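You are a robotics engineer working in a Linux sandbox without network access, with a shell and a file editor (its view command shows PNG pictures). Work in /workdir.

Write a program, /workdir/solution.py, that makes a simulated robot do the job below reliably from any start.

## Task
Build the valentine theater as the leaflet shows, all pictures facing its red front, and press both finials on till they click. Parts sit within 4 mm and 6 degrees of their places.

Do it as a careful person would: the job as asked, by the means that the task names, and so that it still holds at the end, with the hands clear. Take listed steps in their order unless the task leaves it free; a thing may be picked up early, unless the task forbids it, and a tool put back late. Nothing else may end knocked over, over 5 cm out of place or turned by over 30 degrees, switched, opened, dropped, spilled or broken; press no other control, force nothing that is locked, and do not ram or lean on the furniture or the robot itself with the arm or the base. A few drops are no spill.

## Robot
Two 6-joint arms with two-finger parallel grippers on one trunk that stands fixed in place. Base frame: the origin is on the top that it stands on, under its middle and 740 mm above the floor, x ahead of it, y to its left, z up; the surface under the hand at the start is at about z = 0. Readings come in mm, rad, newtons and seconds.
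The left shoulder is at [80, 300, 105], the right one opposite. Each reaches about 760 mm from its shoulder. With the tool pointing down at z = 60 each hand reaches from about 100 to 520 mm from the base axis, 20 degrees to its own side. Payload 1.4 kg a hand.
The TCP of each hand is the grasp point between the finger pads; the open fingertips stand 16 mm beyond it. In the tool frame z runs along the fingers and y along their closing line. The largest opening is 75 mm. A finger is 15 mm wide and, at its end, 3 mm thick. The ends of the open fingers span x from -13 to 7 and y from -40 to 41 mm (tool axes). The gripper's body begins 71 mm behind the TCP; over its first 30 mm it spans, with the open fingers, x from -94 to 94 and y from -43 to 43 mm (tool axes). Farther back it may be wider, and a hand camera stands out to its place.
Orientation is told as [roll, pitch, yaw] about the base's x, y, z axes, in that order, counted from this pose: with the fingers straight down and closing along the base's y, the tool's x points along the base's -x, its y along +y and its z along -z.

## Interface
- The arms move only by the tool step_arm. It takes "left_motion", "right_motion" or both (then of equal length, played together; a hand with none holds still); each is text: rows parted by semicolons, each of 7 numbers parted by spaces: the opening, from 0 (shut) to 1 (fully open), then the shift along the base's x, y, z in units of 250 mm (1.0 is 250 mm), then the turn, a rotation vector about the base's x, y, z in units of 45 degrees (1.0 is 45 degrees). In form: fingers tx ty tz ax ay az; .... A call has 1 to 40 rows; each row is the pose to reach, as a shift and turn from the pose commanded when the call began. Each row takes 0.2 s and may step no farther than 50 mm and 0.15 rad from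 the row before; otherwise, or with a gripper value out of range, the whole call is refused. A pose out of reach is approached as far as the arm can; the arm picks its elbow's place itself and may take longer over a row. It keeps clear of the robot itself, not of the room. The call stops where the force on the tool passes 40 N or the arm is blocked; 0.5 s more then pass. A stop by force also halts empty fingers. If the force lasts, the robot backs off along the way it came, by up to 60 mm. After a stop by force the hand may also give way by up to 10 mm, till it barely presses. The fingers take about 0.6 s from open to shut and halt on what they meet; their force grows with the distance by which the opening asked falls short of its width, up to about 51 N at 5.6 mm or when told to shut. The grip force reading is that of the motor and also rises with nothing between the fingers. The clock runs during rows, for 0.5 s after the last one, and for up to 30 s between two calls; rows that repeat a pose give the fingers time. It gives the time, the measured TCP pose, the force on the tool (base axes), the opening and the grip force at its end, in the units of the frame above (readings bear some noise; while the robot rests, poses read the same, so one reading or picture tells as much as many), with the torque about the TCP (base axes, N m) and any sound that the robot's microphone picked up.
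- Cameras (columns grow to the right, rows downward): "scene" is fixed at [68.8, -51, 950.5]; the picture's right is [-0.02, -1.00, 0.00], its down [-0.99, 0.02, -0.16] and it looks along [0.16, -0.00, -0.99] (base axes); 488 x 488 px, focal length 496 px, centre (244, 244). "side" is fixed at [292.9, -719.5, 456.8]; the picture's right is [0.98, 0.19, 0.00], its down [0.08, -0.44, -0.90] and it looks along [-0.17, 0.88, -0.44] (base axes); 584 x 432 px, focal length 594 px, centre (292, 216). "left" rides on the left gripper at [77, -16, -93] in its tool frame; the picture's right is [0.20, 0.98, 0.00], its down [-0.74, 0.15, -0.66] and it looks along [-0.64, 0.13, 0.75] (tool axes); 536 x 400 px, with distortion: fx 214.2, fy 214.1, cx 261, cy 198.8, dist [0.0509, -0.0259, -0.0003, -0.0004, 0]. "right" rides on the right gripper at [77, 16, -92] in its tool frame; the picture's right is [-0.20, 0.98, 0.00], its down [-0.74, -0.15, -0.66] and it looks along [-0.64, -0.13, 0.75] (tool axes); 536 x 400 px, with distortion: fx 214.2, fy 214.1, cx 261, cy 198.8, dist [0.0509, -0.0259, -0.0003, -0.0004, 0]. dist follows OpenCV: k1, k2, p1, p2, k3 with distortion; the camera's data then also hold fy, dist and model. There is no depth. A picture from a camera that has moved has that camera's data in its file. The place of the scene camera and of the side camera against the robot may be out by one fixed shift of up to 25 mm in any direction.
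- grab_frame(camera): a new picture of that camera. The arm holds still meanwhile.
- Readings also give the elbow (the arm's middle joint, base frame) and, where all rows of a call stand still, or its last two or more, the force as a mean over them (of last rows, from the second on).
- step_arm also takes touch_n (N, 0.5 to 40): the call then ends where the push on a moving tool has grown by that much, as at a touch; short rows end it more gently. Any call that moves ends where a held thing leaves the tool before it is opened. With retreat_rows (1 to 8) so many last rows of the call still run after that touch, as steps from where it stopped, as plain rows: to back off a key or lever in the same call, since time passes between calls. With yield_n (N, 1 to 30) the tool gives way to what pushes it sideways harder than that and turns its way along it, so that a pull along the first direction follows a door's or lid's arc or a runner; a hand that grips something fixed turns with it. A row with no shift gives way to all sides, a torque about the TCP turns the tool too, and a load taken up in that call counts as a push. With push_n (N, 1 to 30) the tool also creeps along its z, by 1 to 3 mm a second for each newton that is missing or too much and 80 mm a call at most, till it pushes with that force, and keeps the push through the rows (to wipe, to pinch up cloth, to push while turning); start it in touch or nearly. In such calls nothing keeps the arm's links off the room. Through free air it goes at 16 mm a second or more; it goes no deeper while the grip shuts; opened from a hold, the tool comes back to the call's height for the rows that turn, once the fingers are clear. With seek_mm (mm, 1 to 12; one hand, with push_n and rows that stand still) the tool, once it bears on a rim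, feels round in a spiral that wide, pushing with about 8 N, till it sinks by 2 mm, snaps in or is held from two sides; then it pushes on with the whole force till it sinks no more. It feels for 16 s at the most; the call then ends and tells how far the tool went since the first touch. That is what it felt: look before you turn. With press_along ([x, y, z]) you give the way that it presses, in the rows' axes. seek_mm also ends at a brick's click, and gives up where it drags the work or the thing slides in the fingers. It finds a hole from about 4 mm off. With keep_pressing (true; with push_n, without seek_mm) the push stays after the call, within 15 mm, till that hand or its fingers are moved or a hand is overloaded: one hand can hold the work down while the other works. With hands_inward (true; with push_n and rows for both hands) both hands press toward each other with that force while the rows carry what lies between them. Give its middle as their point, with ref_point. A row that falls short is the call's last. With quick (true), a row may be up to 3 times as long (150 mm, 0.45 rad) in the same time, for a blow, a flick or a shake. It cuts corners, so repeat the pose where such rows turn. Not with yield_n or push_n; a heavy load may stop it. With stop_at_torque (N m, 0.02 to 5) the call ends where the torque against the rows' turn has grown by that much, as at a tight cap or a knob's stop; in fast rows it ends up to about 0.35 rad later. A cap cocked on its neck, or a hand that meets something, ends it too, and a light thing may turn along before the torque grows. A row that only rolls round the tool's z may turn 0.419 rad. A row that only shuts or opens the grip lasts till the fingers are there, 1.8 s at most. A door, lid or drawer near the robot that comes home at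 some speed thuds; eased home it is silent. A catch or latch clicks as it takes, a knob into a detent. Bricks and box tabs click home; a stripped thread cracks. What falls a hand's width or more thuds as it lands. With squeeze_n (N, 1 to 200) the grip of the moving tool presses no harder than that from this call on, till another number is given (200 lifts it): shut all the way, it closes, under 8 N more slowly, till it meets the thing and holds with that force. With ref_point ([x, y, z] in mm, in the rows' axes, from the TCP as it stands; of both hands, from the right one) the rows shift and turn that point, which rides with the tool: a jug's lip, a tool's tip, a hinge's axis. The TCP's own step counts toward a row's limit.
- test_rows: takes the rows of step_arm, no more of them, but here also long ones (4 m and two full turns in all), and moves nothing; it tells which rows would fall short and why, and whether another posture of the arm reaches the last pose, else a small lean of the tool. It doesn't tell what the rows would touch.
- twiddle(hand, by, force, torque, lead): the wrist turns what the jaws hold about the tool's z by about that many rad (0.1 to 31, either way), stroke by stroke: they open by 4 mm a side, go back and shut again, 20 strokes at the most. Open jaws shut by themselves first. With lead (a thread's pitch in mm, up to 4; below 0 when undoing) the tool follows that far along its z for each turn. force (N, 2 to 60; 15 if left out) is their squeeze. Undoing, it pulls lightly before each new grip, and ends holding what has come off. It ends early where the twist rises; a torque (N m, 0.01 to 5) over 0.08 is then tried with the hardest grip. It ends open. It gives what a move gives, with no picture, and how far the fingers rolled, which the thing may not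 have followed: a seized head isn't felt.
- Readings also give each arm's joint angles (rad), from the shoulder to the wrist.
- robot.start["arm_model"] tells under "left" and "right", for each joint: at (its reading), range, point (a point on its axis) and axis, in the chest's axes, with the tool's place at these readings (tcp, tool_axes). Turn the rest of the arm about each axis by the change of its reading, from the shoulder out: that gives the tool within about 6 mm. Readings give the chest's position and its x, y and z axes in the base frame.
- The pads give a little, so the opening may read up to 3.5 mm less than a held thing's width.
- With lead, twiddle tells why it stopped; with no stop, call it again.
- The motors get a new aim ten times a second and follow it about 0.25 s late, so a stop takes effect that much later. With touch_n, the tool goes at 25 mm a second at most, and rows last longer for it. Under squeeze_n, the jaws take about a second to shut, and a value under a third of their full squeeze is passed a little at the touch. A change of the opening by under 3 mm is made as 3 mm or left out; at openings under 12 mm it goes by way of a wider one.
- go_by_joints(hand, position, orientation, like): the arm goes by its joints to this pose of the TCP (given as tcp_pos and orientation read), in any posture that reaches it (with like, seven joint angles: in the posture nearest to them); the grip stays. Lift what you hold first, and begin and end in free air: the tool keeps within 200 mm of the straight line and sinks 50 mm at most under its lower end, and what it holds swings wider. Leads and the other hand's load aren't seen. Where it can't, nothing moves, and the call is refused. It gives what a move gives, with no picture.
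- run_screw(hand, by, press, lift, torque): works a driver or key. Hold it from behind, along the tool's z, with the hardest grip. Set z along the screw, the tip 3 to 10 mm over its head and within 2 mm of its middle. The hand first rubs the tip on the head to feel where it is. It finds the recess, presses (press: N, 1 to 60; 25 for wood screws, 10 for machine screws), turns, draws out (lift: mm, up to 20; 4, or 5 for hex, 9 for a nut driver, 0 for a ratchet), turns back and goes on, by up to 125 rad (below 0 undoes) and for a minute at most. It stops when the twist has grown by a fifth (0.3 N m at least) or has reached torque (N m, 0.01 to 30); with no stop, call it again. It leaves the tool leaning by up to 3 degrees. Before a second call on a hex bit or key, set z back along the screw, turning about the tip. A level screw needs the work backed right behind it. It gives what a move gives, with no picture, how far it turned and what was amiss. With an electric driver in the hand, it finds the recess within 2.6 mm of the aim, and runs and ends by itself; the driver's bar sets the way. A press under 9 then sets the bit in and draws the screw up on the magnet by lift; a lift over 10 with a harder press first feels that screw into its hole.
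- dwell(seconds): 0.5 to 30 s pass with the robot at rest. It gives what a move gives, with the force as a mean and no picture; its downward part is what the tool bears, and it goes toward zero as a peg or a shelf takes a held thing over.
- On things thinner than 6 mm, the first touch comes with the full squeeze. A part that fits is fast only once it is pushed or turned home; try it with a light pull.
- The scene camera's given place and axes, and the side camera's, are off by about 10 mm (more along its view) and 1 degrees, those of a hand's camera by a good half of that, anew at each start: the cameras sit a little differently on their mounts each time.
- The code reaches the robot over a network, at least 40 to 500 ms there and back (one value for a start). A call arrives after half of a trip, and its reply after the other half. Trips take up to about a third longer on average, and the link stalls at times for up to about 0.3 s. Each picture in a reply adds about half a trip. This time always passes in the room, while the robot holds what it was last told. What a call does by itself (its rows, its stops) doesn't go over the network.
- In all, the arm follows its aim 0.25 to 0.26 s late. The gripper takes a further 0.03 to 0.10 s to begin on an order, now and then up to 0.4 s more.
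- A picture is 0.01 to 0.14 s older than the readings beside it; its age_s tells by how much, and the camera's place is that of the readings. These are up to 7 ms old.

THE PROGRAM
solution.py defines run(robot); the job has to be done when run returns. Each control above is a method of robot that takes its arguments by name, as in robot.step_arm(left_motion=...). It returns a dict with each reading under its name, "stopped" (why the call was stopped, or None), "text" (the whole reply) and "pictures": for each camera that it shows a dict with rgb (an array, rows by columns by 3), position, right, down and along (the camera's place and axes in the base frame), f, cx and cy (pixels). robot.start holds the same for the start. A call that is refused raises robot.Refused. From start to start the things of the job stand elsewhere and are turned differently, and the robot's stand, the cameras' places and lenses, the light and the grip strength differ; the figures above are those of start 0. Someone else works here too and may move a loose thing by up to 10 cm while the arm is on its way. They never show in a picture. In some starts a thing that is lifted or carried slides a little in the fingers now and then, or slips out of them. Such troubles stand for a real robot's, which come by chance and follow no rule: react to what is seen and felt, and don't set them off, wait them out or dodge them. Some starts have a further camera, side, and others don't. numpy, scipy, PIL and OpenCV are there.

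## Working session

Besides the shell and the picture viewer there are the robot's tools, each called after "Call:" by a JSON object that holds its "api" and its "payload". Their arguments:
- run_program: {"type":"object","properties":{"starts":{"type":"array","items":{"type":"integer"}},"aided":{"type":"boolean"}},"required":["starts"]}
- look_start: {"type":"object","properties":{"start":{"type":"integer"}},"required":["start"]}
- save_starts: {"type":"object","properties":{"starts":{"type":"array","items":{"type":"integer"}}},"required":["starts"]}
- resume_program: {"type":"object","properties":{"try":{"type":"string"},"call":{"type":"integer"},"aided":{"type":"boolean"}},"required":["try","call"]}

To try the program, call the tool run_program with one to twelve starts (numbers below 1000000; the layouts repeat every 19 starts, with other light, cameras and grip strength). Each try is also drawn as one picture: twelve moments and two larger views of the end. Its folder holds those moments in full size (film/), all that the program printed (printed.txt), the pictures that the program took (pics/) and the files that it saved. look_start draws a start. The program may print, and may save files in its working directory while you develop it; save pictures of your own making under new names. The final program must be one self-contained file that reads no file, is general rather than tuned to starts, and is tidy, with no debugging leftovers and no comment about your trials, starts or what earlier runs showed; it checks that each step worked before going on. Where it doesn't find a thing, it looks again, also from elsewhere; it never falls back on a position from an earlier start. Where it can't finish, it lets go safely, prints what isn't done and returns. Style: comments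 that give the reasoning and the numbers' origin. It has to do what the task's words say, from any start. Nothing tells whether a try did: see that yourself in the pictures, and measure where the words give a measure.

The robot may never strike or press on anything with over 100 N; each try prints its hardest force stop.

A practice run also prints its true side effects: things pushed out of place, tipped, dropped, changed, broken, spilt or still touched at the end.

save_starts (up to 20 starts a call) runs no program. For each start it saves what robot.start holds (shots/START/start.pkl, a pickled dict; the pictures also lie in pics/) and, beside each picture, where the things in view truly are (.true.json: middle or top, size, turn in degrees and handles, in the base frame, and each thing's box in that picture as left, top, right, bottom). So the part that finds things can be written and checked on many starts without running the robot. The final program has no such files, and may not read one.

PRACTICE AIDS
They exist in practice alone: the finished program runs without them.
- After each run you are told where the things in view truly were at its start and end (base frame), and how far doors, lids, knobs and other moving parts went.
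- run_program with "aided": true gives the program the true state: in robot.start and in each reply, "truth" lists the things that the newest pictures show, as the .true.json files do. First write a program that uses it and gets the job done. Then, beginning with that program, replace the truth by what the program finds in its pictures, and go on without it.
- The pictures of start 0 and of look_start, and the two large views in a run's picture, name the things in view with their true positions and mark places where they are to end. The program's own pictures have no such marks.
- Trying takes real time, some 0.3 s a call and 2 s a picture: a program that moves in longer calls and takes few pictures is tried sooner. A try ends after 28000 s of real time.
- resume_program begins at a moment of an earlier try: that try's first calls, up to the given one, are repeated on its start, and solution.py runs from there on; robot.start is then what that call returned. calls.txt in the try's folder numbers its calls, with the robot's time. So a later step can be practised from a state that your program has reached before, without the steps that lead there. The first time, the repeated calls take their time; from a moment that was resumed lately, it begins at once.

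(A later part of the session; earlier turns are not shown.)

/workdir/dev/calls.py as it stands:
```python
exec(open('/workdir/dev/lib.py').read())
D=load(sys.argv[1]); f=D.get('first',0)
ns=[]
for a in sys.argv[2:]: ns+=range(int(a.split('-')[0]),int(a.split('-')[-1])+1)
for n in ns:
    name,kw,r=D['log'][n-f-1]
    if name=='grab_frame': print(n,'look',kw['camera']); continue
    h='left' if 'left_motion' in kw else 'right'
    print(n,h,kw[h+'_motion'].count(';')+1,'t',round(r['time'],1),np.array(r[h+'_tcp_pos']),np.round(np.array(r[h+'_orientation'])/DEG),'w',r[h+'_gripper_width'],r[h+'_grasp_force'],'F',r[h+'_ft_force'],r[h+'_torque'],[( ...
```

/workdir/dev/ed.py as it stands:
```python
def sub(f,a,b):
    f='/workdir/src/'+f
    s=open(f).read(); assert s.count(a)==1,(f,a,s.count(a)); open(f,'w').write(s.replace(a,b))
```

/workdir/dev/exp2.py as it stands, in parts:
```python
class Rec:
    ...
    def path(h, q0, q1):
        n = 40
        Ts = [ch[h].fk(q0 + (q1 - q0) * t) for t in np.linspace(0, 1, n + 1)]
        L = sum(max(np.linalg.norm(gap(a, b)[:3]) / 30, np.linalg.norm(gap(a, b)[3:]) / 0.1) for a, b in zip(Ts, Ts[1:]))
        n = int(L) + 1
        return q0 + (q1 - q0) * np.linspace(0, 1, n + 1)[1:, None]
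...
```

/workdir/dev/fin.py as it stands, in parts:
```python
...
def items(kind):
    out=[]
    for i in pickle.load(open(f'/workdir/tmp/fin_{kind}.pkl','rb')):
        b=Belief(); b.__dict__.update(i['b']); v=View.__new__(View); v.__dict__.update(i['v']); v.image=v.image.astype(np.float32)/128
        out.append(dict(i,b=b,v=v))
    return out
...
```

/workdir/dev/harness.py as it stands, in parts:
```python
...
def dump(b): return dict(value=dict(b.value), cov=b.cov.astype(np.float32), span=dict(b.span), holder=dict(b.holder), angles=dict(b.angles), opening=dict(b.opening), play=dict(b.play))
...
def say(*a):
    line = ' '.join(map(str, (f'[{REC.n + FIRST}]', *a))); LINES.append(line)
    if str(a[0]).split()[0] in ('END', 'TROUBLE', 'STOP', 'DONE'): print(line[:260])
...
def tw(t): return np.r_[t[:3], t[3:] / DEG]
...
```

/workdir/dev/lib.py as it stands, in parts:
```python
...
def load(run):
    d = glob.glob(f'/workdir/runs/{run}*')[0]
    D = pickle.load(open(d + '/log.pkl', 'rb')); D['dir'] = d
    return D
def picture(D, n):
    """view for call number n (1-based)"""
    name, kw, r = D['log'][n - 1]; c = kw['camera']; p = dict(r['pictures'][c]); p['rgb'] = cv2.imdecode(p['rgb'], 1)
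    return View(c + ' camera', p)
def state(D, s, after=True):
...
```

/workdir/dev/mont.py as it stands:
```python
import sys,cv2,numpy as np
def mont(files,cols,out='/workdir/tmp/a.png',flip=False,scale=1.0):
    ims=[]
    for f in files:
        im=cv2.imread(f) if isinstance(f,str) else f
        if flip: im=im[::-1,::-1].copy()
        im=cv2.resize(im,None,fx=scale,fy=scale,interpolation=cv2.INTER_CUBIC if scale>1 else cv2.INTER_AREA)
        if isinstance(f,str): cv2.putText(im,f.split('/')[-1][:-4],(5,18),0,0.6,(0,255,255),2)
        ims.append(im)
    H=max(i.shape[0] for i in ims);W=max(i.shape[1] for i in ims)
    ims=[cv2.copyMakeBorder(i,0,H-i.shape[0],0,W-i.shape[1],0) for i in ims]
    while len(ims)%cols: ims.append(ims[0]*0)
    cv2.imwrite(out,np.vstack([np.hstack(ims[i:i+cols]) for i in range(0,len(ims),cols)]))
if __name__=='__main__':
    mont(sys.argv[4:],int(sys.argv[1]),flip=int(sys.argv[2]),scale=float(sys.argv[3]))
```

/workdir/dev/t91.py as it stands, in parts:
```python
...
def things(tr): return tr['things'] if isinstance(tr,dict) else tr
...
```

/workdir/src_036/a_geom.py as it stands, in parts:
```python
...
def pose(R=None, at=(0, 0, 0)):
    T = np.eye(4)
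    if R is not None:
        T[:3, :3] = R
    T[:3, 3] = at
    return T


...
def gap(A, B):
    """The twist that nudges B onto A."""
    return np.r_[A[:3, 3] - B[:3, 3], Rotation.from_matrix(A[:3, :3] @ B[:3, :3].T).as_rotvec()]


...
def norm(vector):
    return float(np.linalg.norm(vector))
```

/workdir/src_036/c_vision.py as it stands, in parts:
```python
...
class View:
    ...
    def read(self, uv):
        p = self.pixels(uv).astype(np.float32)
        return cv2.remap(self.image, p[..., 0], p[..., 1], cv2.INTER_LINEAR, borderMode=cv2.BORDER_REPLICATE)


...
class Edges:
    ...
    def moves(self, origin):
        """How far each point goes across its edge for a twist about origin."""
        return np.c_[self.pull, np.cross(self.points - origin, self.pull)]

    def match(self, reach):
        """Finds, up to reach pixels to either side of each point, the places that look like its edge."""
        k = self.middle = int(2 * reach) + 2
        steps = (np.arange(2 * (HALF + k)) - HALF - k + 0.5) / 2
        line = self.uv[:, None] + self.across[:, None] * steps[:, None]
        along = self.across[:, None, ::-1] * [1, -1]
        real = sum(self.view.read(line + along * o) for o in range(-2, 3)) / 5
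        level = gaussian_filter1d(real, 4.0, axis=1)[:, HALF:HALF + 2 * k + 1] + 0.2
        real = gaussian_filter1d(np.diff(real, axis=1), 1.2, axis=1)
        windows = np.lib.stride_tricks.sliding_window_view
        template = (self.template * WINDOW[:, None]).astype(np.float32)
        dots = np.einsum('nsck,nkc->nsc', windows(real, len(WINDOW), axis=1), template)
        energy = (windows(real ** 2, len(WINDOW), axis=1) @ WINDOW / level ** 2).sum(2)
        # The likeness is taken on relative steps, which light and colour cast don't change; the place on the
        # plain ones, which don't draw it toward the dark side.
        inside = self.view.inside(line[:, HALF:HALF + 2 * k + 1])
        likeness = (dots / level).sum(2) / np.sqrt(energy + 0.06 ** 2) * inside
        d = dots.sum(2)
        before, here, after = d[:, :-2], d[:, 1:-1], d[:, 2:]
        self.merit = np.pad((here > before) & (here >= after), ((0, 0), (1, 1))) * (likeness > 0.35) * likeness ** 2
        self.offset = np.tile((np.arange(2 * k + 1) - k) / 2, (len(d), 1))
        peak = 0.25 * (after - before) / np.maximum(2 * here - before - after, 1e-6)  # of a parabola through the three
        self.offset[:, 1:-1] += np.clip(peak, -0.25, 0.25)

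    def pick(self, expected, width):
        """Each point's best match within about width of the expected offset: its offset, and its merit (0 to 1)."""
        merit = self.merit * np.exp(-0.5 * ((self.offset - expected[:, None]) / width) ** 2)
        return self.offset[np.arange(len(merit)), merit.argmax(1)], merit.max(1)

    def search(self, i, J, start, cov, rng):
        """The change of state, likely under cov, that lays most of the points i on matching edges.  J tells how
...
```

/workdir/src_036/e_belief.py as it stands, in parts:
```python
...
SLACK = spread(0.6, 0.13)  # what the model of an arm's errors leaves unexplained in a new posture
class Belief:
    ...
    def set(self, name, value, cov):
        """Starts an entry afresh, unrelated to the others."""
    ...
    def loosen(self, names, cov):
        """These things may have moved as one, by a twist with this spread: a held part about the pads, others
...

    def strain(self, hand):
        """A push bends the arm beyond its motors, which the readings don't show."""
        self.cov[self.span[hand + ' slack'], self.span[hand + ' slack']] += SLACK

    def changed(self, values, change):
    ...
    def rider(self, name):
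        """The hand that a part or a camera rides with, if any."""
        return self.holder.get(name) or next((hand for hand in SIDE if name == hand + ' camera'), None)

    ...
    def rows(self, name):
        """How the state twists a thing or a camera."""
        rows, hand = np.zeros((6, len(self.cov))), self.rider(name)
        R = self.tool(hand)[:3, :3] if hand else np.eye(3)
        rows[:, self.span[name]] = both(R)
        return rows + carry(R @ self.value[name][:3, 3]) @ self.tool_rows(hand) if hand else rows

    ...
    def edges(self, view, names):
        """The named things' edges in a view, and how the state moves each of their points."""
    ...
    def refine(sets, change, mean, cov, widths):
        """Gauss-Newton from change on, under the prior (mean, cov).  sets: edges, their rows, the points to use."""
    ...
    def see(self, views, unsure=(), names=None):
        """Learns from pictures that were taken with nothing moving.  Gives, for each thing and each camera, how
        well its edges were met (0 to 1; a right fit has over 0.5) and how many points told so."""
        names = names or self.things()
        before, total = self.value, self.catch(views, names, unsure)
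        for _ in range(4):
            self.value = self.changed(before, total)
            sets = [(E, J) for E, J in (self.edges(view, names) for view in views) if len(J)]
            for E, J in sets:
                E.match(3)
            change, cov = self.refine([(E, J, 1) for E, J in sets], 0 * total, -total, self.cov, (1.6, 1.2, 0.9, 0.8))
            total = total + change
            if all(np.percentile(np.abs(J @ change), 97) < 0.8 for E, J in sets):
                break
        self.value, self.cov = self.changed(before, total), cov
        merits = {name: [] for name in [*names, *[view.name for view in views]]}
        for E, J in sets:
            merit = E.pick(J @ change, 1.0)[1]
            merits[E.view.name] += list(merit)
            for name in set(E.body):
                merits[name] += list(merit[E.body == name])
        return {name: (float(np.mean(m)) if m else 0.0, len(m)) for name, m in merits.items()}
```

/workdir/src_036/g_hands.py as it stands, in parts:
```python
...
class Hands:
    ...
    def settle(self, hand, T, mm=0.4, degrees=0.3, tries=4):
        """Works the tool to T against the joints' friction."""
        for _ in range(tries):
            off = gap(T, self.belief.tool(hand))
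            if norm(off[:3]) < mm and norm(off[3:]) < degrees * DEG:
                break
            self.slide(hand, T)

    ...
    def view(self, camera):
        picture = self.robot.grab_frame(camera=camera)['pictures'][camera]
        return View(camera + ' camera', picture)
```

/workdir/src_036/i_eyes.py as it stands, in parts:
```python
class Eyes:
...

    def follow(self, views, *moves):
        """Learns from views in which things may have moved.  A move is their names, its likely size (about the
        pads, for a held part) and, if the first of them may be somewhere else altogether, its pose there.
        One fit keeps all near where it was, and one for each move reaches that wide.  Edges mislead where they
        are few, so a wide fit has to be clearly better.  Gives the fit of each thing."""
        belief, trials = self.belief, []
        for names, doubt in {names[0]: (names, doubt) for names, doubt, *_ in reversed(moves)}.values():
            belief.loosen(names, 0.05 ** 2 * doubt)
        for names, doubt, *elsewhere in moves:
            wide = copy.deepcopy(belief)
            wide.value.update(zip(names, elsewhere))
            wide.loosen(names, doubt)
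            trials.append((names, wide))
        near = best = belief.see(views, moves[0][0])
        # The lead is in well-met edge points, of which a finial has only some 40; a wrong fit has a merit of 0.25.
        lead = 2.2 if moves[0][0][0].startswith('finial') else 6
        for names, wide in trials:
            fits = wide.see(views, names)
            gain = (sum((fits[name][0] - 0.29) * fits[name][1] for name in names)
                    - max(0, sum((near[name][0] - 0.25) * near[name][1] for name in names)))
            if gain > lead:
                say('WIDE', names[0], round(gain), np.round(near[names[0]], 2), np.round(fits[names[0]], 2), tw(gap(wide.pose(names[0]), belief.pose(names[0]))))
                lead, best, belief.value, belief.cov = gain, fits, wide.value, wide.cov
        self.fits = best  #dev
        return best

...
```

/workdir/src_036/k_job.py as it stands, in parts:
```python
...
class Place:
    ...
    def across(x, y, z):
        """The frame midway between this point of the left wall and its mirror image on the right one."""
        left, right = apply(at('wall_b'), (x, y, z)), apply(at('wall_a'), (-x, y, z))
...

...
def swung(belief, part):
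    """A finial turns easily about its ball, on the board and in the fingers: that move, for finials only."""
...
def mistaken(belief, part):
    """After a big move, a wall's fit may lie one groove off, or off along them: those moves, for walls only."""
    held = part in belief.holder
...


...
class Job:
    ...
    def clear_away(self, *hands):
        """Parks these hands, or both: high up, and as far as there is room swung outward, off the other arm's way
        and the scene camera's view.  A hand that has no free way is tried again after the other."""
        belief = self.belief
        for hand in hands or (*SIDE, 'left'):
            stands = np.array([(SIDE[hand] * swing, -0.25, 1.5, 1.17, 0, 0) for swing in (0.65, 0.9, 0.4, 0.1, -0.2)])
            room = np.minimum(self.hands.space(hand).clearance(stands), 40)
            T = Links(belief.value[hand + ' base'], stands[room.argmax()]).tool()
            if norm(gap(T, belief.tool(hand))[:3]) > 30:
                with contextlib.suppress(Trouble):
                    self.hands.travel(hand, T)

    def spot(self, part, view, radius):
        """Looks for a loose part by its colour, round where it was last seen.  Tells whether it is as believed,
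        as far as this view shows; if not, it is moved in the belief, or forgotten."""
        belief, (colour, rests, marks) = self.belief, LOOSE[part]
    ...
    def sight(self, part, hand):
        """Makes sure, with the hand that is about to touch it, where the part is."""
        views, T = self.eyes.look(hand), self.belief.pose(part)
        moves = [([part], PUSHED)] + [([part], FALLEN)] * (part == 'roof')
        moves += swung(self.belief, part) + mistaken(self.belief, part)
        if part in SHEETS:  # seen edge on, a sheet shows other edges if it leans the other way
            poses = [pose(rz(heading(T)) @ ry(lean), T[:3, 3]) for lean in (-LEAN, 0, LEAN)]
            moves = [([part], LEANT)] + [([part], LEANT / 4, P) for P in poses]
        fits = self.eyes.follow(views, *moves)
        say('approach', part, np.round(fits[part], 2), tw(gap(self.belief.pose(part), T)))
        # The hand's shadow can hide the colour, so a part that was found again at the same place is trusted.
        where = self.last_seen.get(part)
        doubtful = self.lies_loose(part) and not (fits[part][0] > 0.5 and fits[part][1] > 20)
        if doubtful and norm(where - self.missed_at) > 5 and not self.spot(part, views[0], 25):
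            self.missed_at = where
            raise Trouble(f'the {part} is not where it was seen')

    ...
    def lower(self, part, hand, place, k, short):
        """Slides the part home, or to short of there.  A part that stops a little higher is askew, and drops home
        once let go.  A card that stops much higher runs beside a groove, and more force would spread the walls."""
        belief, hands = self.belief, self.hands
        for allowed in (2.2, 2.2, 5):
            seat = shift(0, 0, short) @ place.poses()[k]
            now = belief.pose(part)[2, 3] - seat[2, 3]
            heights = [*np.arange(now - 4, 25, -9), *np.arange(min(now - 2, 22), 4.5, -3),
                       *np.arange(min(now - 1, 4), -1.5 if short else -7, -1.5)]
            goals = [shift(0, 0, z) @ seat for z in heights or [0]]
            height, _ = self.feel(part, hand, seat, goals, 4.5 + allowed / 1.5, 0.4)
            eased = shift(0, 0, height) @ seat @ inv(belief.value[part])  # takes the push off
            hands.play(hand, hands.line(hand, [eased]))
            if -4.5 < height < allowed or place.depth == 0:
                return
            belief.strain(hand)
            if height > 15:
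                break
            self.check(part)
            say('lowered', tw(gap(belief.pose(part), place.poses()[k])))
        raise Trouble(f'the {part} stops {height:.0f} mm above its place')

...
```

```bash
cd /workdir; export OMP_NUM_THREADS=1; cat > dev/t92.py <<'E'
import pickle,glob,sys,numpy as np
from numpy.linalg import norm
from scipy.spatial import cKDTree
np.set_printoptions(precision=1,suppress=True,linewidth=200)
def shares(P, across=1.0):
    uv,a,line=P['uv'],P['across'],P['line']
    i,j=cKDTree(uv).query_pairs(3.2,output_type='ndarray').T
    same=(np.abs(((uv[i]-uv[j])*a[i]).sum(1))<across)&(np.abs((a[i]*a[j]).sum(1))>0.95)
    return 1/(1+np.bincount(np.r_[i[same],j[same]],minlength=len(uv)))
def table(h, across):
    T={}
    for P in h['pts']:
        w=shares(P,across) if across else np.ones(len(P['m']))
        for b in set(P['body']):
            k=P['body']==b; t=T.setdefault(b,np.zeros(2)); t+=((P['m']*w)[k].sum(),w[k].sum())
    return T
G=[g for f in sorted(glob.glob('/workdir/tmp/hyp/*.pkl')) for g in pickle.load(open(f,'rb'))]
for g in G:
    for h in g['H']:
        h['T']={a:table(h,a) for a in (0,1.0,2.0)}; del h['pts']
pickle.dump(G,open('/workdir/tmp/hyp_all.pk','wb')); print(len(G))
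E
sleep 200; cat tmp/hA.txt; (timeout 570 python3 dev/t91.py 036_start146 036_start148 036_start150 036_start152 036_start154 > tmp/hB.txt 2>&1 &); sleep 370; cat tmp/hA.txt tmp/hB.txt; ls tmp/hyp
```

```text
033_start33 47
033_start88 47
034_start33 74
034_start88 51
035_start132 32
035_start140 58
035_start58 116
036_start145 107
036_start147 108
036_start149 114
036_start151 112
033_start33 47
033_start88 47
034_start33 74
034_start88 51
035_start132 32
035_start140 58
035_start58 116
036_start145 107
036_start147 108
036_start149 114
036_start151 112
036_start153 114
036_start155 108
036_start146 107
036_start148 110
036_start150 110
036_start152 120
033_start132.pkl
033_start33.pkl
033_start58.pkl
033_start88.pkl
034_start132.pkl
034_start33.pkl
034_start58.pkl
034_start88.pkl
035_start127.pkl
035_start132.pkl
035_start137.pkl
035_start140.pkl
035_start143.pkl
035_start58.pkl
036_start132.pkl
036_start145.pkl
036_start146.pkl
036_start147.pkl
036_start148.pkl
036_start149.pkl
036_start150.pkl
036_start151.pkl
036_start152.pkl
036_start153.pkl
036_start155.pkl
```

```bash
cd /workdir; export OMP_NUM_THREADS=1; sleep 60; cat tmp/hB.txt; python3 dev/t92.py; cat > dev/t93.py <<'E'
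import pickle,sys,numpy as np,collections
from numpy.linalg import norm
np.set_printoptions(precision=1,suppress=True,linewidth=220)
G=pickle.load(open('/workdir/tmp/hyp_all.pk','rb'))
def choose(g,a=0,rest=0.0,lead=6,far=0,hi=0.29,lo=0.25,step=0):
    H=g['H']; near=H[0]['T'][a]; best=0; L=lead*(2.2/6 if g['part'].startswith('finial') else 1)
    S=lambda T,names,c: sum(T[n][0]-c*T[n][1] for n in names if n in T)
    for k,h in enumerate(H[1:],1):
        T=h['T'][a]; names=h['names']; others=[n for n in set(T)|set(near) if n not in names]
        gain=S(T,names,hi)-max(0,S(near,names,lo))+rest*(S(T,others,lo)-S(near,others,lo))-far*norm(h['start'])
        if gain>L: L,best=gain+step,k
    return best
def err(g,k): return norm(g['H'][k]['err'])
def score(name,**kw):
    out=[]
    for grp in ('wall','other'):
        gs=[g for g in G if g['part'].startswith('wall')==(grp=='wall')]
        fp=[g for g in gs if err(g,choose(g,**kw))>max(3,err(g,0)+2)]
        could=[g for g in gs if err(g,0)>3.5 and min(err(g,k) for k in range(len(g['H'])))<2.5]
        miss=[g for g in could if err(g,choose(g,**kw))>3]
        fresh=[g for g in fp if err(g,0)<2.5]
        out.append('%s n=%d worse %d (from right %d) missed %d/%d'%(grp,len(gs),len(fp),len(fresh),len(miss),len(could)))
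        if name.endswith('!'):
            for t,L in (('FP',fp),('MISS',miss)):
                for g in L: k=choose(g,**kw); print('  ',t,g['run'],g['n'],g['part'],len(g['cams']),'held' if g['held'] else 'free','near',round(err(g,0),1),'->',k,g['H'][k]['err'],'best',round(min(err(g,k) for k in range(len(g['H']))),1))
    print(name,kw,' | '.join(out))
if __name__=='__main__':
    score('old!')
    for a in (0,1.0,2.0):
        for rest in (0,0.5,1): 
            for far in (0,0.2): score('',a=a,rest=rest,far=far)
E
python3 dev/t93.py
```

```text
036_start146 107
036_start148 110
036_start150 110
036_start152 120
036_start154 114
2219
   FP 035_start127 118 wall_a 1 held near 27.9 -> 1 [10.9 14.9 23.6] best 18.9
   FP 035_start127 206 wall_b 1 held near 19.4 -> 1 [21.8  0.2  3.9] best 19.0
   FP 035_start143 151 wall_a 2 held near 16.1 -> 1 [ 23.3  -2.5 -12.7] best 12.7
   FP 035_start143 179 wall_a 2 free near 17.5 -> 1 [21.8  0.5 -2.7] best 17.5
   FP 035_start143 182 wall_a 2 free near 17.3 -> 1 [ 20.8   0.2 -11.5] best 17.3
   FP 036_start148 172 wall_b 1 free near 0.3 -> 2 [-21.9  -1.1   0.3] best 0.3
   FP 036_start148 179 wall_b 1 held near 22.1 -> 8 [-21.6  -1.2 -45.3] best 21.0
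   FP 036_start153 100 wall_a 1 free near 0.6 -> 2 [-2.2 21.3  0.4] best 0.6
   FP 036_start154 167 wall_b 1 free near 1.0 -> 3 [14.7  7.5  0.2] best 1.0
   MISS 033_start88 175 wall_b 1 held near 3.8 -> 0 [0.3 0.6 3.7] best 0.5
   MISS 033_start88 179 wall_b 1 held near 3.9 -> 0 [-0.1 -0.   3.9] best 0.8
   MISS 036_start154 189 wall_b 1 held near 6.8 -> 0 [-6.8 -0.1  0.2] best 2.1
   FP 036_start147 396 green 2 free near 0.7 -> 1 [ 0.4 -0.3  6.7] best 0.5
old! {} wall n=1449 worse 9 (from right 3) missed 3/36 | other n=770 worse 1 (from right 1) missed 0/2
 {'a': 0, 'rest': 0, 'far': 0} wall n=1449 worse 9 (from right 3) missed 3/36 | other n=770 worse 1 (from right 1) missed 0/2
 {'a': 0, 'rest': 0, 'far': 0.2} wall n=1449 worse 8 (from right 3) missed 8/36 | other n=770 worse 1 (from right 1) missed 1/2
 {'a': 0, 'rest': 0.5, 'far': 0} wall n=1449 worse 9 (from right 4) missed 4/36 | other n=770 worse 0 (from right 0) missed 0/2
 {'a': 0, 'rest': 0.5, 'far': 0.2} wall n=1449 worse 8 (from right 3) missed 6/36 | other n=770 worse 0 (from right 0) missed 1/2
 {'a': 0, 'rest': 1, 'far': 0} wall n=1449 worse 11 (from right 4) missed 5/36 | other n=770 worse 4 (from right 4) missed 1/2
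 {'a': 0, 'rest': 1, 'far': 0.2} wall n=1449 worse 9 (from right 4) missed 7/36 | other n=770 worse 4 (from right 4) missed 1/2
 {'a': 1.0, 'rest': 0, 'far': 0} wall n=1449 worse 6 (from right 1) missed 5/36 | other n=770 worse 1 (from right 1) missed 0/2
 {'a': 1.0, 'rest': 0, 'far': 0.2} wall n=1449 worse 6 (from right 1) missed 9/36 | other n=770 worse 1 (from right 1) missed 0/2
 {'a': 1.0, 'rest': 0.5, 'far': 0} wall n=1449 worse 6 (from right 1) missed 4/36 | other n=770 worse 0 (from right 0) missed 0/2
 {'a': 1.0, 'rest': 0.5, 'far': 0.2} wall n=1449 worse 7 (from right 1) missed 6/36 | other n=770 worse 0 (from right 0) missed 1/2
 {'a': 1.0, 'rest': 1, 'far': 0} wall n=1449 worse 7 (from right 1) missed 5/36 | other n=770 worse 4 (from right 4) missed 0/2
 {'a': 1.0, 'rest': 1, 'far': 0.2} wall n=1449 worse 5 (from right 1) missed 7/36 | other n=770 worse 4 (from right 4) missed 1/2
 {'a': 2.0, 'rest': 0, 'far': 0} wall n=1449 worse 5 (from right 1) missed 5/36 | other n=770 worse 1 (from right 1) missed 0/2
 {'a': 2.0, 'rest': 0, 'far': 0.2} wall n=1449 worse 5 (from right 1) missed 8/36 | other n=770 worse 1 (from right 1) missed 0/2
 {'a': 2.0, 'rest': 0.5, 'far': 0} wall n=1449 worse 7 (from right 1) missed 5/36 | other n=770 worse 0 (from right 0) missed 0/2
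 {'a': 2.0, 'rest': 0.5, 'far': 0.2} wall n=1449 worse 7 (from right 1) missed 8/36 | other n=770 worse 0 (from right 0) missed 1/2
 {'a': 2.0, 'rest': 1, 'far': 0} wall n=1449 worse 7 (from right 1) missed 5/36 | other n=770 worse 4 (from right 4) missed 0/2
 {'a': 2.0, 'rest': 1, 'far': 0.2} wall n=1449 worse 7 (from right 1) missed 7/36 | other n=770 worse 4 (from right 4) missed 1/2
```

```bash
cd /workdir; export OMP_NUM_THREADS=1; cat > dev/t94.py <<'E'
exec(open('/workdir/dev/t93.py').read().split("if __name__")[0])
score('new!',a=1.0,rest=0.5)
for kw in (dict(a=1.0,rest=0.5,lead=5),dict(a=1.0,rest=0.5,lead=4),dict(a=1.0,rest=0.3),dict(a=1.0,rest=0.5,lead=8)): score('',**kw)
v=[]
for g in G:
    if not g['run'].startswith('036'): continue
    k=choose(g,a=1.0,rest=0.5)
    for c in g['cams']:
        f0,f=g['H'][0]['fit'][c],g['H'][k]['fit'][c]; v.append((f0[0],f[0],f[1],g['run'],g['n'],c,g['part'],round(err(g,k),1)))
v.sort(); print(np.percentile([x[0] for x in v],(0,0.5,1,5,50)).round(2).tolist())
for x in v[:14]: print('%.2f %.2f'%x[:2],*x[2:])
print('changed picks:')
for g in G:
    a,b=choose(g),choose(g,a=1.0,rest=0.5)
    if a!=b and abs(err(g,a)-err(g,b))>0.7: print(g['run'],g['n'],g['part'],a,round(err(g,a),1),'->',b,round(err(g,b),1))
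E
python3 dev/t94.py
```

```text
   FP 035_start127 206 wall_b 1 held near 19.4 -> 1 [21.8  0.2  3.9] best 19.0
   FP 035_start140 124 wall_a 1 held near 27.6 -> 1 [ -6.4 -10.4  27.1] best 10.9
   FP 035_start143 151 wall_a 2 held near 16.1 -> 5 [20.8 -0.1  2.5] best 12.7
   FP 035_start143 179 wall_a 2 free near 17.5 -> 1 [21.8  0.5 -2.7] best 17.5
   FP 035_start143 182 wall_a 2 free near 17.3 -> 1 [ 20.8   0.2 -11.5] best 17.3
   FP 036_start154 167 wall_b 1 free near 1.0 -> 1 [2.9 1.2 0.2] best 1.0
   MISS 033_start88 175 wall_b 1 held near 3.8 -> 0 [0.3 0.6 3.7] best 0.5
   MISS 033_start88 179 wall_b 1 held near 3.9 -> 0 [-0.1 -0.   3.9] best 0.8
   MISS 033_start88 182 wall_b 2 held near 3.6 -> 0 [-0.1 -0.2  3.6] best 1.0
   MISS 034_start88 135 wall_a 1 held near 26.4 -> 0 [-5.8 -1.9 25.6] best 1.3
new! {'a': 1.0, 'rest': 0.5} wall n=1449 worse 6 (from right 1) missed 4/36 | other n=770 worse 0 (from right 0) missed 0/2
 {'a': 1.0, 'rest': 0.5, 'lead': 5} wall n=1449 worse 6 (from right 1) missed 4/36 | other n=770 worse 0 (from right 0) missed 0/2
 {'a': 1.0, 'rest': 0.5, 'lead': 4} wall n=1449 worse 6 (from right 1) missed 2/36 | other n=770 worse 2 (from right 2) missed 0/2
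 {'a': 1.0, 'rest': 0.3} wall n=1449 worse 7 (from right 1) missed 5/36 | other n=770 worse 0 (from right 0) missed 0/2
 {'a': 1.0, 'rest': 0.5, 'lead': 8} wall n=1449 worse 5 (from right 1) missed 6/36 | other n=770 worse 0 (from right 0) missed 0/2
[0.17, 0.32, 0.36, 0.45, 0.59]
0.17 0.36 432 036_start154 173 left camera wall_b 16.9
0.17 0.43 437 036_start154 167 left camera wall_b 3.1
0.23 0.23 445 036_start148 183 left camera wall_b 49.4
0.29 0.29 292 036_start148 181 left camera wall_b 50.7
0.29 0.29 339 036_start154 179 left camera wall_b 7.3
0.29 0.29 327 036_start154 181 left camera wall_b 7.6
0.30 0.61 296 036_start155 523 right camera roof 1.4
0.30 0.30 268 036_start145 543 right camera roof 0.7
0.30 0.30 231 036_start152 665 left camera finial_a 0.8
0.31 0.31 329 036_start151 590 right camera roof 1.0
0.32 0.32 479 036_start150 563 right camera roof 0.1
0.34 0.35 144 036_start151 504 left camera pink 0.8
0.34 0.34 682 036_start153 546 left camera roof 0.7
0.35 0.36 225 036_start152 639 left camera finial_a 0.4
changed picks:
033_start33 34 wall_a 0 0.5 -> 1 1.3
033_start88 115 wall_a 0 1.6 -> 2 0.7
033_start88 182 wall_b 3 1.0 -> 0 3.6
034_start132 126 wall_a 0 27.5 -> 4 20.5
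034_start132 128 wall_a 0 27.7 -> 4 21.0
034_start132 130 wall_a 0 27.7 -> 5 22.0
034_start132 132 wall_a 0 27.2 -> 5 20.7
034_start33 34 wall_a 0 0.5 -> 1 1.3
034_start58 64 wall_a 1 29.4 -> 0 30.2
034_start58 135 wall_a 0 2.3 -> 5 1.5
034_start58 474 wall_b 7 22.2 -> 6 28.3
034_start58 537 wall_b 0 21.3 -> 1 20.1
034_start88 135 wall_a 7 1.3 -> 0 26.4
035_start127 118 wall_a 1 30.0 -> 6 22.1
035_start127 126 wall_a 0 29.9 -> 1 26.9
035_start127 128 wall_a 0 30.6 -> 4 25.2
035_start127 130 wall_a 5 26.2 -> 0 30.9
035_start137 89 wall_a 0 0.4 -> 1 2.0
035_start137 109 wall_a 1 29.8 -> 0 31.1
035_start140 112 wall_a 0 28.6 -> 3 19.2
035_start140 114 wall_a 0 28.0 -> 5 8.1
035_start140 116 wall_a 0 28.3 -> 1 27.3
035_start140 118 wall_a 0 28.5 -> 1 26.3
035_start140 120 wall_a 0 27.6 -> 6 10.5
035_start140 122 wall_a 0 27.9 -> 3 19.9
035_start140 124 wall_a 0 27.6 -> 1 29.7
035_start140 129 wall_a 0 29.6 -> 5 7.4
035_start140 141 wall_a 0 2.5 -> 1 1.1
035_start143 66 wall_a 1 27.2 -> 0 28.3
035_start143 68 wall_a 0 26.3 -> 1 25.0
035_start143 70 wall_a 5 24.2 -> 4 22.9
035_start143 128 wall_a 0 28.6 -> 8 24.5
035_start143 130 wall_a 0 27.9 -> 7 14.9
035_start143 132 wall_a 0 28.8 -> 5 12.8
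035_start143 134 wall_a 5 14.1 -> 6 12.8
035_start143 136 wall_a 6 11.2 -> 1 12.4
035_start143 151 wall_a 1 26.7 -> 5 21.0
035_start143 154 wall_a 5 21.4 -> 0 26.4
035_start143 199 wall_b 2 0.9 -> 0 3.2
035_start58 82 wall_a 0 0.8 -> 1 2.0
035_start58 158 wall_a 0 28.0 -> 7 17.8
035_start58 160 wall_a 0 27.5 -> 7 15.8
035_start58 162 wall_a 0 27.8 -> 7 16.4
036_start132 37 wall_a 0 0.3 -> 1 1.8
036_start132 45 wall_a 0 0.3 -> 1 1.0
036_start132 345 green 0 0.3 -> 2 1.8
036_start132 404 pink 0 1.8 -> 1 2.6
036_start132 677 cat 0 1.7 -> 1 3.5
036_start132 730 cat 2 0.6 -> 0 1.4
036_start132 750 cat 0 0.8 -> 2 2.3
036_start132 788 heart 0 1.4 -> 2 0.1
036_start145 272 blue 0 0.3 -> 1 1.6
036_start145 453 pink 2 0.6 -> 1 1.9
036_start145 634 finial_b 0 0.5 -> 1 1.8
036_start145 737 heart 0 0.7 -> 2 1.7
036_start146 33 wall_a 0 0.3 -> 1 2.4
036_start146 47 wall_a 0 0.9 -> 2 1.8
036_start146 585 finial_a 0 0.4 -> 2 1.2
036_start146 591 finial_a 0 0.6 -> 2 1.6
036_start147 396 green 1 6.7 -> 0 0.7
036_start147 629 finial_b 0 0.9 -> 1 2.1
036_start148 49 wall_a 0 1.2 -> 1 2.1
036_start148 172 wall_b 2 21.9 -> 0 0.3
036_start148 179 wall_b 8 50.2 -> 0 22.1
036_start148 192 wall_b 0 49.9 -> 2 22.2
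036_start148 256 blue 0 0.6 -> 1 2.5
036_start148 755 heart 0 0.5 -> 1 2.1
036_start149 33 wall_a 0 0.3 -> 1 1.3
036_start149 229 blue 0 1.1 -> 2 1.9
036_start149 241 blue 1 0.9 -> 0 1.6
036_start150 271 blue 2 1.3 -> 1 2.0
036_start151 394 green 1 3.2 -> 0 1.2
036_start151 620 finial_a 0 0.5 -> 1 1.2
036_start151 624 finial_a 0 1.2 -> 1 2.3
036_start152 369 green 0 1.7 -> 1 0.9
036_start152 586 finial_a 0 1.1 -> 1 2.8
036_start152 626 finial_a 0 0.7 -> 2 1.5
036_start152 673 finial_b 0 0.4 -> 2 1.4
036_start152 677 finial_b 0 1.0 -> 1 2.6
036_start153 100 wall_a 2 21.4 -> 1 0.6
036_start153 112 wall_a 2 2.6 -> 0 1.5
036_start153 118 wall_a 0 2.7 -> 2 1.3
036_start153 274 blue 2 1.0 -> 1 1.9
036_start153 398 green 1 2.7 -> 0 0.6
036_start153 424 pink 0 1.8 -> 1 0.8
036_start153 522 curtain 0 0.3 -> 1 1.0
036_start153 587 finial_a 0 1.7 -> 1 0.8
036_start153 682 finial_b 0 1.1 -> 1 2.7
036_start154 36 wall_a 0 0.5 -> 1 2.1
036_start154 167 wall_b 3 16.5 -> 1 3.1
036_start154 189 wall_b 0 6.8 -> 1 2.1
036_start155 457 pink 0 0.5 -> 1 2.8
036_start155 682 cat 0 2.1 -> 1 2.8
```

```bash
cd /workdir; export OMP_NUM_THREADS=1; cat > dev/t94.py <<'E'
exec(open('/workdir/dev/t93.py').read().split("if __name__")[0])
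score('new!',a=1.0)
for kw in (dict(a=1.0,lead=5),dict(a=1.0,lead=4),dict(a=1.0,lead=8)): score('',**kw)
print('changed picks:')
for g in G:
    a,b=choose(g),choose(g,a=1.0)
    if a!=b and abs(err(g,a)-err(g,b))>0.7 and min(err(g,a),err(g,b))<8: print(g['run'],g['n'],g['part'],a,round(err(g,a),1),'->',b,round(err(g,b),1))
r=collections.defaultdict(list)
for g in G:
    T=g['H'][0]['T']; p=g['part']
    if p in T[0] and T[0][p][1]>5: r[p.split('_')[0]].append((T[1.0][p][1]/T[0][p][1], T[1.0][p][0]/T[1.0][p][1]-T[0][p][0]/T[0][p][1]))
for p in r: print(p,np.percentile(np.array(r[p]),(1,10,50,99),axis=0).T.round(2).tolist())
E
python3 dev/t94.py; grep -n "fits\?\[\|\.see(" src/*.py | grep -v "say(" | cut -c1-190
```

```text
   FP 035_start127 118 wall_a 1 held near 27.9 -> 1 [10.9 14.9 23.6] best 18.9
   FP 035_start127 206 wall_b 1 held near 19.4 -> 1 [21.8  0.2  3.9] best 19.0
   FP 035_start143 151 wall_a 2 held near 16.1 -> 1 [ 23.3  -2.5 -12.7] best 12.7
   FP 035_start143 179 wall_a 2 free near 17.5 -> 1 [21.8  0.5 -2.7] best 17.5
   FP 035_start143 182 wall_a 2 free near 17.3 -> 1 [ 20.8   0.2 -11.5] best 17.3
   FP 036_start154 167 wall_b 1 free near 1.0 -> 1 [2.9 1.2 0.2] best 1.0
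   MISS 033_start88 175 wall_b 1 held near 3.8 -> 0 [0.3 0.6 3.7] best 0.5
   MISS 033_start88 177 wall_b 1 held near 3.7 -> 0 [0.2 0.1 3.7] best 0.6
   MISS 033_start88 179 wall_b 1 held near 3.9 -> 0 [-0.1 -0.   3.9] best 0.8
   MISS 033_start88 182 wall_b 2 held near 3.6 -> 0 [-0.1 -0.2  3.6] best 1.0
   MISS 036_start154 189 wall_b 1 held near 6.8 -> 0 [-6.8 -0.1  0.2] best 2.1
   FP 036_start147 396 green 2 free near 0.7 -> 1 [ 0.4 -0.3  6.7] best 0.5
new! {'a': 1.0} wall n=1449 worse 6 (from right 1) missed 5/36 | other n=770 worse 1 (from right 1) missed 0/2
 {'a': 1.0, 'lead': 5} wall n=1449 worse 6 (from right 1) missed 3/36 | other n=770 worse 1 (from right 1) missed 0/2
 {'a': 1.0, 'lead': 4} wall n=1449 worse 6 (from right 1) missed 2/36 | other n=770 worse 1 (from right 1) missed 0/2
 {'a': 1.0, 'lead': 8} wall n=1449 worse 6 (from right 1) missed 8/36 | other n=770 worse 0 (from right 0) missed 0/2
changed picks:
033_start88 177 wall_b 1 0.8 -> 0 3.7
033_start88 182 wall_b 3 1.0 -> 0 3.6
034_start58 135 wall_a 0 2.3 -> 1 1.2
035_start140 129 wall_a 0 29.6 -> 5 7.4
035_start143 199 wall_b 2 0.9 -> 0 3.2
036_start132 730 cat 2 0.6 -> 0 1.4
036_start148 172 wall_b 2 21.9 -> 0 0.3
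036_start149 241 blue 1 0.9 -> 0 1.6
036_start153 100 wall_a 2 21.4 -> 0 0.6
036_start153 112 wall_a 2 2.6 -> 0 1.5
036_start154 167 wall_b 3 16.5 -> 1 3.1
wall [[0.45, 0.78, 0.85, 1.0], [-0.04, -0.02, 0.0, 0.04]]
blue [[0.79, 0.9, 1.0, 1.0], [-0.02, -0.01, 0.0, 0.02]]
yellow [[0.65, 0.9, 1.0, 1.0], [-0.05, -0.02, 0.0, 0.02]]
green [[0.64, 0.89, 1.0, 1.0], [-0.04, -0.02, 0.0, 0.05]]
pink [[0.78, 0.87, 0.99, 1.0], [-0.03, -0.01, 0.0, 0.02]]
curtain [[0.85, 0.9, 1.0, 1.0], [-0.03, -0.01, 0.0, 0.01]]
roof [[0.94, 0.97, 0.99, 1.0], [-0.01, 0.0, 0.0, 0.01]]
finial [[0.74, 0.86, 0.94, 1.0], [-0.03, -0.01, 0.0, 0.06]]
cat [[0.7, 0.72, 0.76, 0.82], [-0.03, -0.02, -0.01, 0.03]]
heart [[0.8, 0.92, 0.97, 1.0], [-0.02, -0.01, 0.0, 0.02]]
src/h_survey.py:37:        merit = belief.see([view], names=['board', 'stage', 'wall_a', 'wall_b', *CARDS])[view.name][0]
src/i_eyes.py:24:        near = best = belief.see(views, moves[0][0])
src/i_eyes.py:28:            fits = wide.see(views, names)
src/i_eyes.py:29:            gain = (sum((fits[name][0] - 0.29) * fits[name][1] for name in names)
src/i_eyes.py:105:            met = belief.see([view], names=fingers)[view.name][0], belief.see([view])[view.name][0]
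src/k_job.py:185:            belief.see([view], [part])
src/k_job.py:214:                    self.belief.see(views)
src/k_job.py:233:        doubtful = self.lies_loose(part) and not (fits[part][0] > 0.5 and fits[part][1] > 20)
src/k_job.py:535:            if height < 3 or fit[0] < 0.4 or part.startswith('finial'):  # a finial has clicked
src/k_job.py:591:        if fit[0] < 0.35:
```

```bash
cd /workdir; export OMP_NUM_THREADS=1; cat > dev/t95.py <<'E'
exec(open('/workdir/dev/lib.py').read())
D=load(sys.argv[1]); n=int(sys.argv[2])
s=[s for s in D['states'] if s['n']==n][0]
for seed in range(5):
    b,vs=state(D,s,after=False); b.rng=np.random.default_rng(seed); v=vs[0]
    E,J=b.edges(v,b.things()); cov=b.cov; doubt=np.sqrt(((J@cov)*J).sum(1)); E.match(np.clip(3*np.percentile(doubt,98),5,45))
    used=~np.isin(E.body,s['unsure']); i=np.flatnonzero(used); ch=np.zeros(len(cov))
    g=E.search(i,J[i],J[i]@ch,cov,b.rng); g,after=b.refine([(E,J,used)],g,ch,cov,(1.5,1.0))
    print(seed,'doubt',np.percentile(doubt,(50,98)),len(i),'merit',E.pick(J@g,1.5)[1][i].mean().round(2),'shift px',np.percentile(np.abs(J@g),(50,98)),'cam',b.rows(v.name)@g*[1,1,1,57,57,57])
    f=b.see(vs,s['unsure']); print('   ',np.round(f[v.name],2),np.round(f[s['unsure'][0]],2))
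E
python3 dev/t95.py 036_start154 167; python3 dev/calls.py 036_start154 160-173 | cut -c1-200
```

```text
0 doubt [1.18 1.89] 180 merit 0.18 shift px [5.57 8.04] cam [-0.21 -3.11 -0.19 -0.34  0.04 -0.1 ]
    [  0.17 399.  ] [  0.28 211.  ]
1 doubt [1.18 1.89] 180 merit 0.04 shift px [0.93 3.  ] cam [-0.73 -0.5  -0.89  0.03  0.08 -0.07]
    [  0.17 399.  ] [  0.28 211.  ]
2 doubt [1.18 1.89] 180 merit 0.04 shift px [0.93 3.  ] cam [-0.73 -0.49 -0.89  0.03  0.08 -0.07]
    [  0.17 400.  ] [  0.28 211.  ]
3 doubt [1.18 1.89] 180 merit 0.04 shift px [0.92 3.  ] cam [-0.73 -0.49 -0.89  0.03  0.08 -0.07]
    [  0.17 399.  ] [  0.28 211.  ]
4 doubt [1.18 1.89] 180 merit 0.03 shift px [0.28 2.96] cam [-0.74 -0.14 -0.83  0.07  0.07 -0.07]
    [  0.17 400.  ] [  0.28 211.  ]
160 look left
161 look right
162 left 35 t 371.7 [305.3 486.2 299.2] [ -0. -46.  38.] w 33.6 0.0 F [-0.1, 0.0, -0.6] [-0.01, 0.0, -0.03] [] 
163 right 17 t 375.8 [ 354.8 -332.2  291.3] [ -2. -43.  -4.] w 75.1 0.0 F [0.0, -0.5, -0.6] [-0.01, 0.0, -0.02] [] 
164 look scene
165 left 3 t 379.1 [305.3 486.1 299.2] [ -0. -46.  38.] w 33.6 0.1 F [-0.1, -0.4, 0.4] [0.02, -0.01, 0.01] [] 
166 left 33 t 386.4 [624.4 252.2 132.9] [  4. -43. -47.] w 33.6 0.1 F [-2.6, 0.0, -1.0] [-0.01, -0.04, 0.03] [] 
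167 look left
168 left 3 t 389.1 [640.1 245.7 131.8] [  4. -43. -48.] w 33.6 0.0 F [0.7, 0.6, 1.0] [-0.02, -0.01, 0.04] [] 
169 left 3 t 390.4 [638.5 244.8 116.4] [  3. -42. -47.] w 33.6 0.0 F [2.4, 1.1, 0.3] [0.0, 0.02, -0.02] [] 
170 left 1 t 391.2 [640.9 245.4 118.5] [  4. -43. -48.] w 33.6 0.1 F [-3.3, -0.5, -1.3] [-0.01, -0.03, -0.02] [] 
171 left 1 t 392.0 [639.3 245.5 116.9] [  3. -43. -48.] w 33.6 0.1 F [0.3, 0.6, 0.5] [0.01, -0.02, -0.01] [] 
172 left 1 t 392.9 [639.6 246.1 116.8] [  3. -43. -48.] w 33.6 0.1 F [0.7, 0.8, 1.1] [-0.01, 0.0, -0.01] [] 
173 look left
```

```bash
cd /workdir; export OMP_NUM_THREADS=1; head -30 src/a_geom.py; cat dev/ed.py; python3 - <<'E'
import sys; sys.path.insert(0,'dev')
from ed import sub
sub('c_vision.py','''    def match(self, reach):''','''    def shares(self):
        """What each point counts for: on a face seen edge on, several edges fall on one line of the picture."""
        i, j = cKDTree(self.uv).query_pairs(3.2, output_type='ndarray').T  # half the points' spacing
        same = ((np.abs(((self.uv[i] - self.uv[j]) * self.across[i]).sum(1)) < 1)
                & (np.abs((self.across[i] * self.across[j]).sum(1)) > 0.95))
        return 1 / (1 + np.bincount(np.r_[i[same], j[same]], minlength=len(self.uv)))

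    def match(self, reach):''')
sub('e_belief.py','''        merits = {name: [] for name in [*names, *[view.name for view in views]]}
        for E, J in sets:
            merit = E.pick(J @ change, 1.0)[1]
            merits[E.view.name] += list(merit)
            for name in set(E.body):
                merits[name] += list(merit[E.body == name])
        return {name: (float(np.mean(m)) if m else 0.0, len(m)) for name, m in merits.items()}
''','''        sums = {name: np.zeros(2) for name in [*names, *[view.name for view in views]]}
        for E, J in sets:
            counted = np.c_[E.pick(J @ change, 1.0)[1], np.ones(len(J))] * E.shares()[:, None]
            sums[E.view.name] += counted.sum(0)
            for name in set(E.body):
                sums[name] += counted[E.body == name].sum(0)
        return {name: (merit / max(count, 1e-9), count) for name, (merit, count) in sums.items()}
''')
sub('e_belief.py','''    def strain(self, hand):
        """A push bends the arm beyond its motors, which the readings don't show."""
        self.cov[self.span[hand + ' slack'], self.span[hand + ' slack']] += SLACK
''','''    def strain(self, hand, times=1):
        """A push or a long reach bends the arm beyond its motors, which the readings don't show."""
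        self.cov[self.span[hand + ' slack'], self.span[hand + ' slack']] += times ** 2 * SLACK
''')
sub('i_eyes.py','''        belief, trials = self.belief, []
        for names, doubt in {names[0]: (names, doubt) for names, doubt, *_ in reversed(moves)}.values():
            belief.loosen(names, 0.05 ** 2 * doubt)
        for names, doubt, *elsewhere in moves:
            wide = copy.deepcopy(belief)
            wide.value.update(zip(names, elsewhere))
            wide.loosen(names, doubt)
            trials.append((names, wide))
        near = best = belief.see(views, moves[0][0])
        # The lead is in well-met edge points, of which a finial has only some 40; a wrong fit has a merit of 0.25.
        lead = 2.2 if moves[0][0][0].startswith('finial') else 6
        for names, wide in trials:
            fits = wide.see(views, names)
''','''        belief = self.belief
        for names, doubt in {names[0]: (names, doubt) for names, doubt, *_ in reversed(moves)}.values():
            belief.loosen(names, 0.05 ** 2 * doubt)
        prior, near = self.settle(views, moves[0][0])
        # The lead is in well-met edge points, of which a finial has only some 40; a wrong fit has a merit of 0.25.
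        best, lead = near, 2.2 if moves[0][0][0].startswith('finial') else 5.5
        for names, doubt, *elsewhere in moves:
            wide = copy.deepcopy(prior)
            wide.value.update(zip(names, elsewhere))
            wide.loosen(names, doubt)
            fits = wide.see(views, names)
''')
sub('i_eyes.py','''    def follow(self, views, *moves):''','''    def settle(self, views, unsure):
        """Fits the views with all near where it was.  Where hardly anything fits, the arm may have strayed by
        more than its model allows.  Gives the belief that the fit began with, and the fit of each thing."""
        belief, prior = self.belief, copy.deepcopy(self.belief)
        fits = belief.see(views, unsure)
        for name in [view.name for view in views if belief.rider(view.name)]:
            if fits[name][0] < 0.28 and fits[name][1] > 80:
                strayed = copy.deepcopy(prior)
                strayed.strain(belief.rider(name), 3)
                trial = copy.deepcopy(strayed)
                again = trial.see(views, unsure)
                say('STRAY', name, np.round(fits[name], 2), np.round(again[name], 2), tw(gap(trial.pose(name), belief.pose(name))))
                if again[name][0] > fits[name][0] + 0.12:
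                    prior, fits, belief.value, belief.cov = strayed, again, trial.value, trial.cov
        return prior, fits

    def follow(self, views, *moves):''')
sub('k_job.py','''        moves += swung(self.belief, part) + mistaken(self.belief, part)
''','''        moves += swung(self.belief, part) + mistaken(self.belief, part) * (self.setbacks > 0)
''')
sub('k_job.py','''            heights = [*np.arange(now - 4, 25, -9), *np.arange(min(now - 2, 22), 4.5, -3),
                       *np.arange(min(now - 1, 4), -1.5 if short else -7, -1.5)]
''','''            strides = np.cumsum((2, 2, 3, 5) + (9,) * 9)  # short at first, where a card may still ride on a rim
            heights = [*now - strides[now - strides > 25], *np.arange(min(now - 2, 22), 4.5, -3),
                       *np.arange(min(now - 1, 4), -1.5 if short else -7, -1.5)]
''')
E
grep -n "import" src/*.py
```

```text
"""Builds the valentine theater.

The arms' readings are off by millimetres and degrees, and the parts fit with about 0.4 mm to a side.  So all
is measured by eye: a model of the kit is laid over the edges in every picture, and one Kalman filter learns
from that where the parts are and how each arm errs.  What is left over is found by feel.

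Lengths are in mm.  Places are told in the board's frame: the origin on the table under the board's middle,
x from the red front toward the leaflet, y to the left, z up.  A part's own frame has its origin in the middle
of its foot, and the board's axes when it stands with its picture to the front.
"""
import contextlib
import copy
import functools
import itertools
import math

import cv2
import numpy as np
from scipy.ndimage import gaussian_filter1d, minimum_filter
from scipy.optimize import linprog
from scipy.spatial import ConvexHull
from scipy.spatial.transform import Rotation

# ---------------------------------------------------------------- poses
# A pose is a 4 x 4 matrix; a twist is a shift and a rotation vector, six numbers.

DEG = math.pi / 180
DOWN = np.diag([-1.0, 1.0, -1.0])  # the tool's axes with the fingers straight down


def sub(f,a,b):
    f='/workdir/src/'+f
    s=open(f).read(); assert s.count(a)==1,(f,a,s.count(a)); open(f,'w').write(s.replace(a,b))
src/a_geom.py:11:import contextlib
src/a_geom.py:12:import copy
src/a_geom.py:13:import functools
src/a_geom.py:14:import itertools
src/a_geom.py:15:import math
src/a_geom.py:17:import cv2
src/a_geom.py:18:import numpy as np
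src/a_geom.py:19:from scipy.ndimage import gaussian_filter1d, minimum_filter
src/a_geom.py:20:from scipy.optimize import linprog
src/a_geom.py:21:from scipy.spatial import ConvexHull
src/a_geom.py:22:from scipy.spatial.transform import Rotation
```

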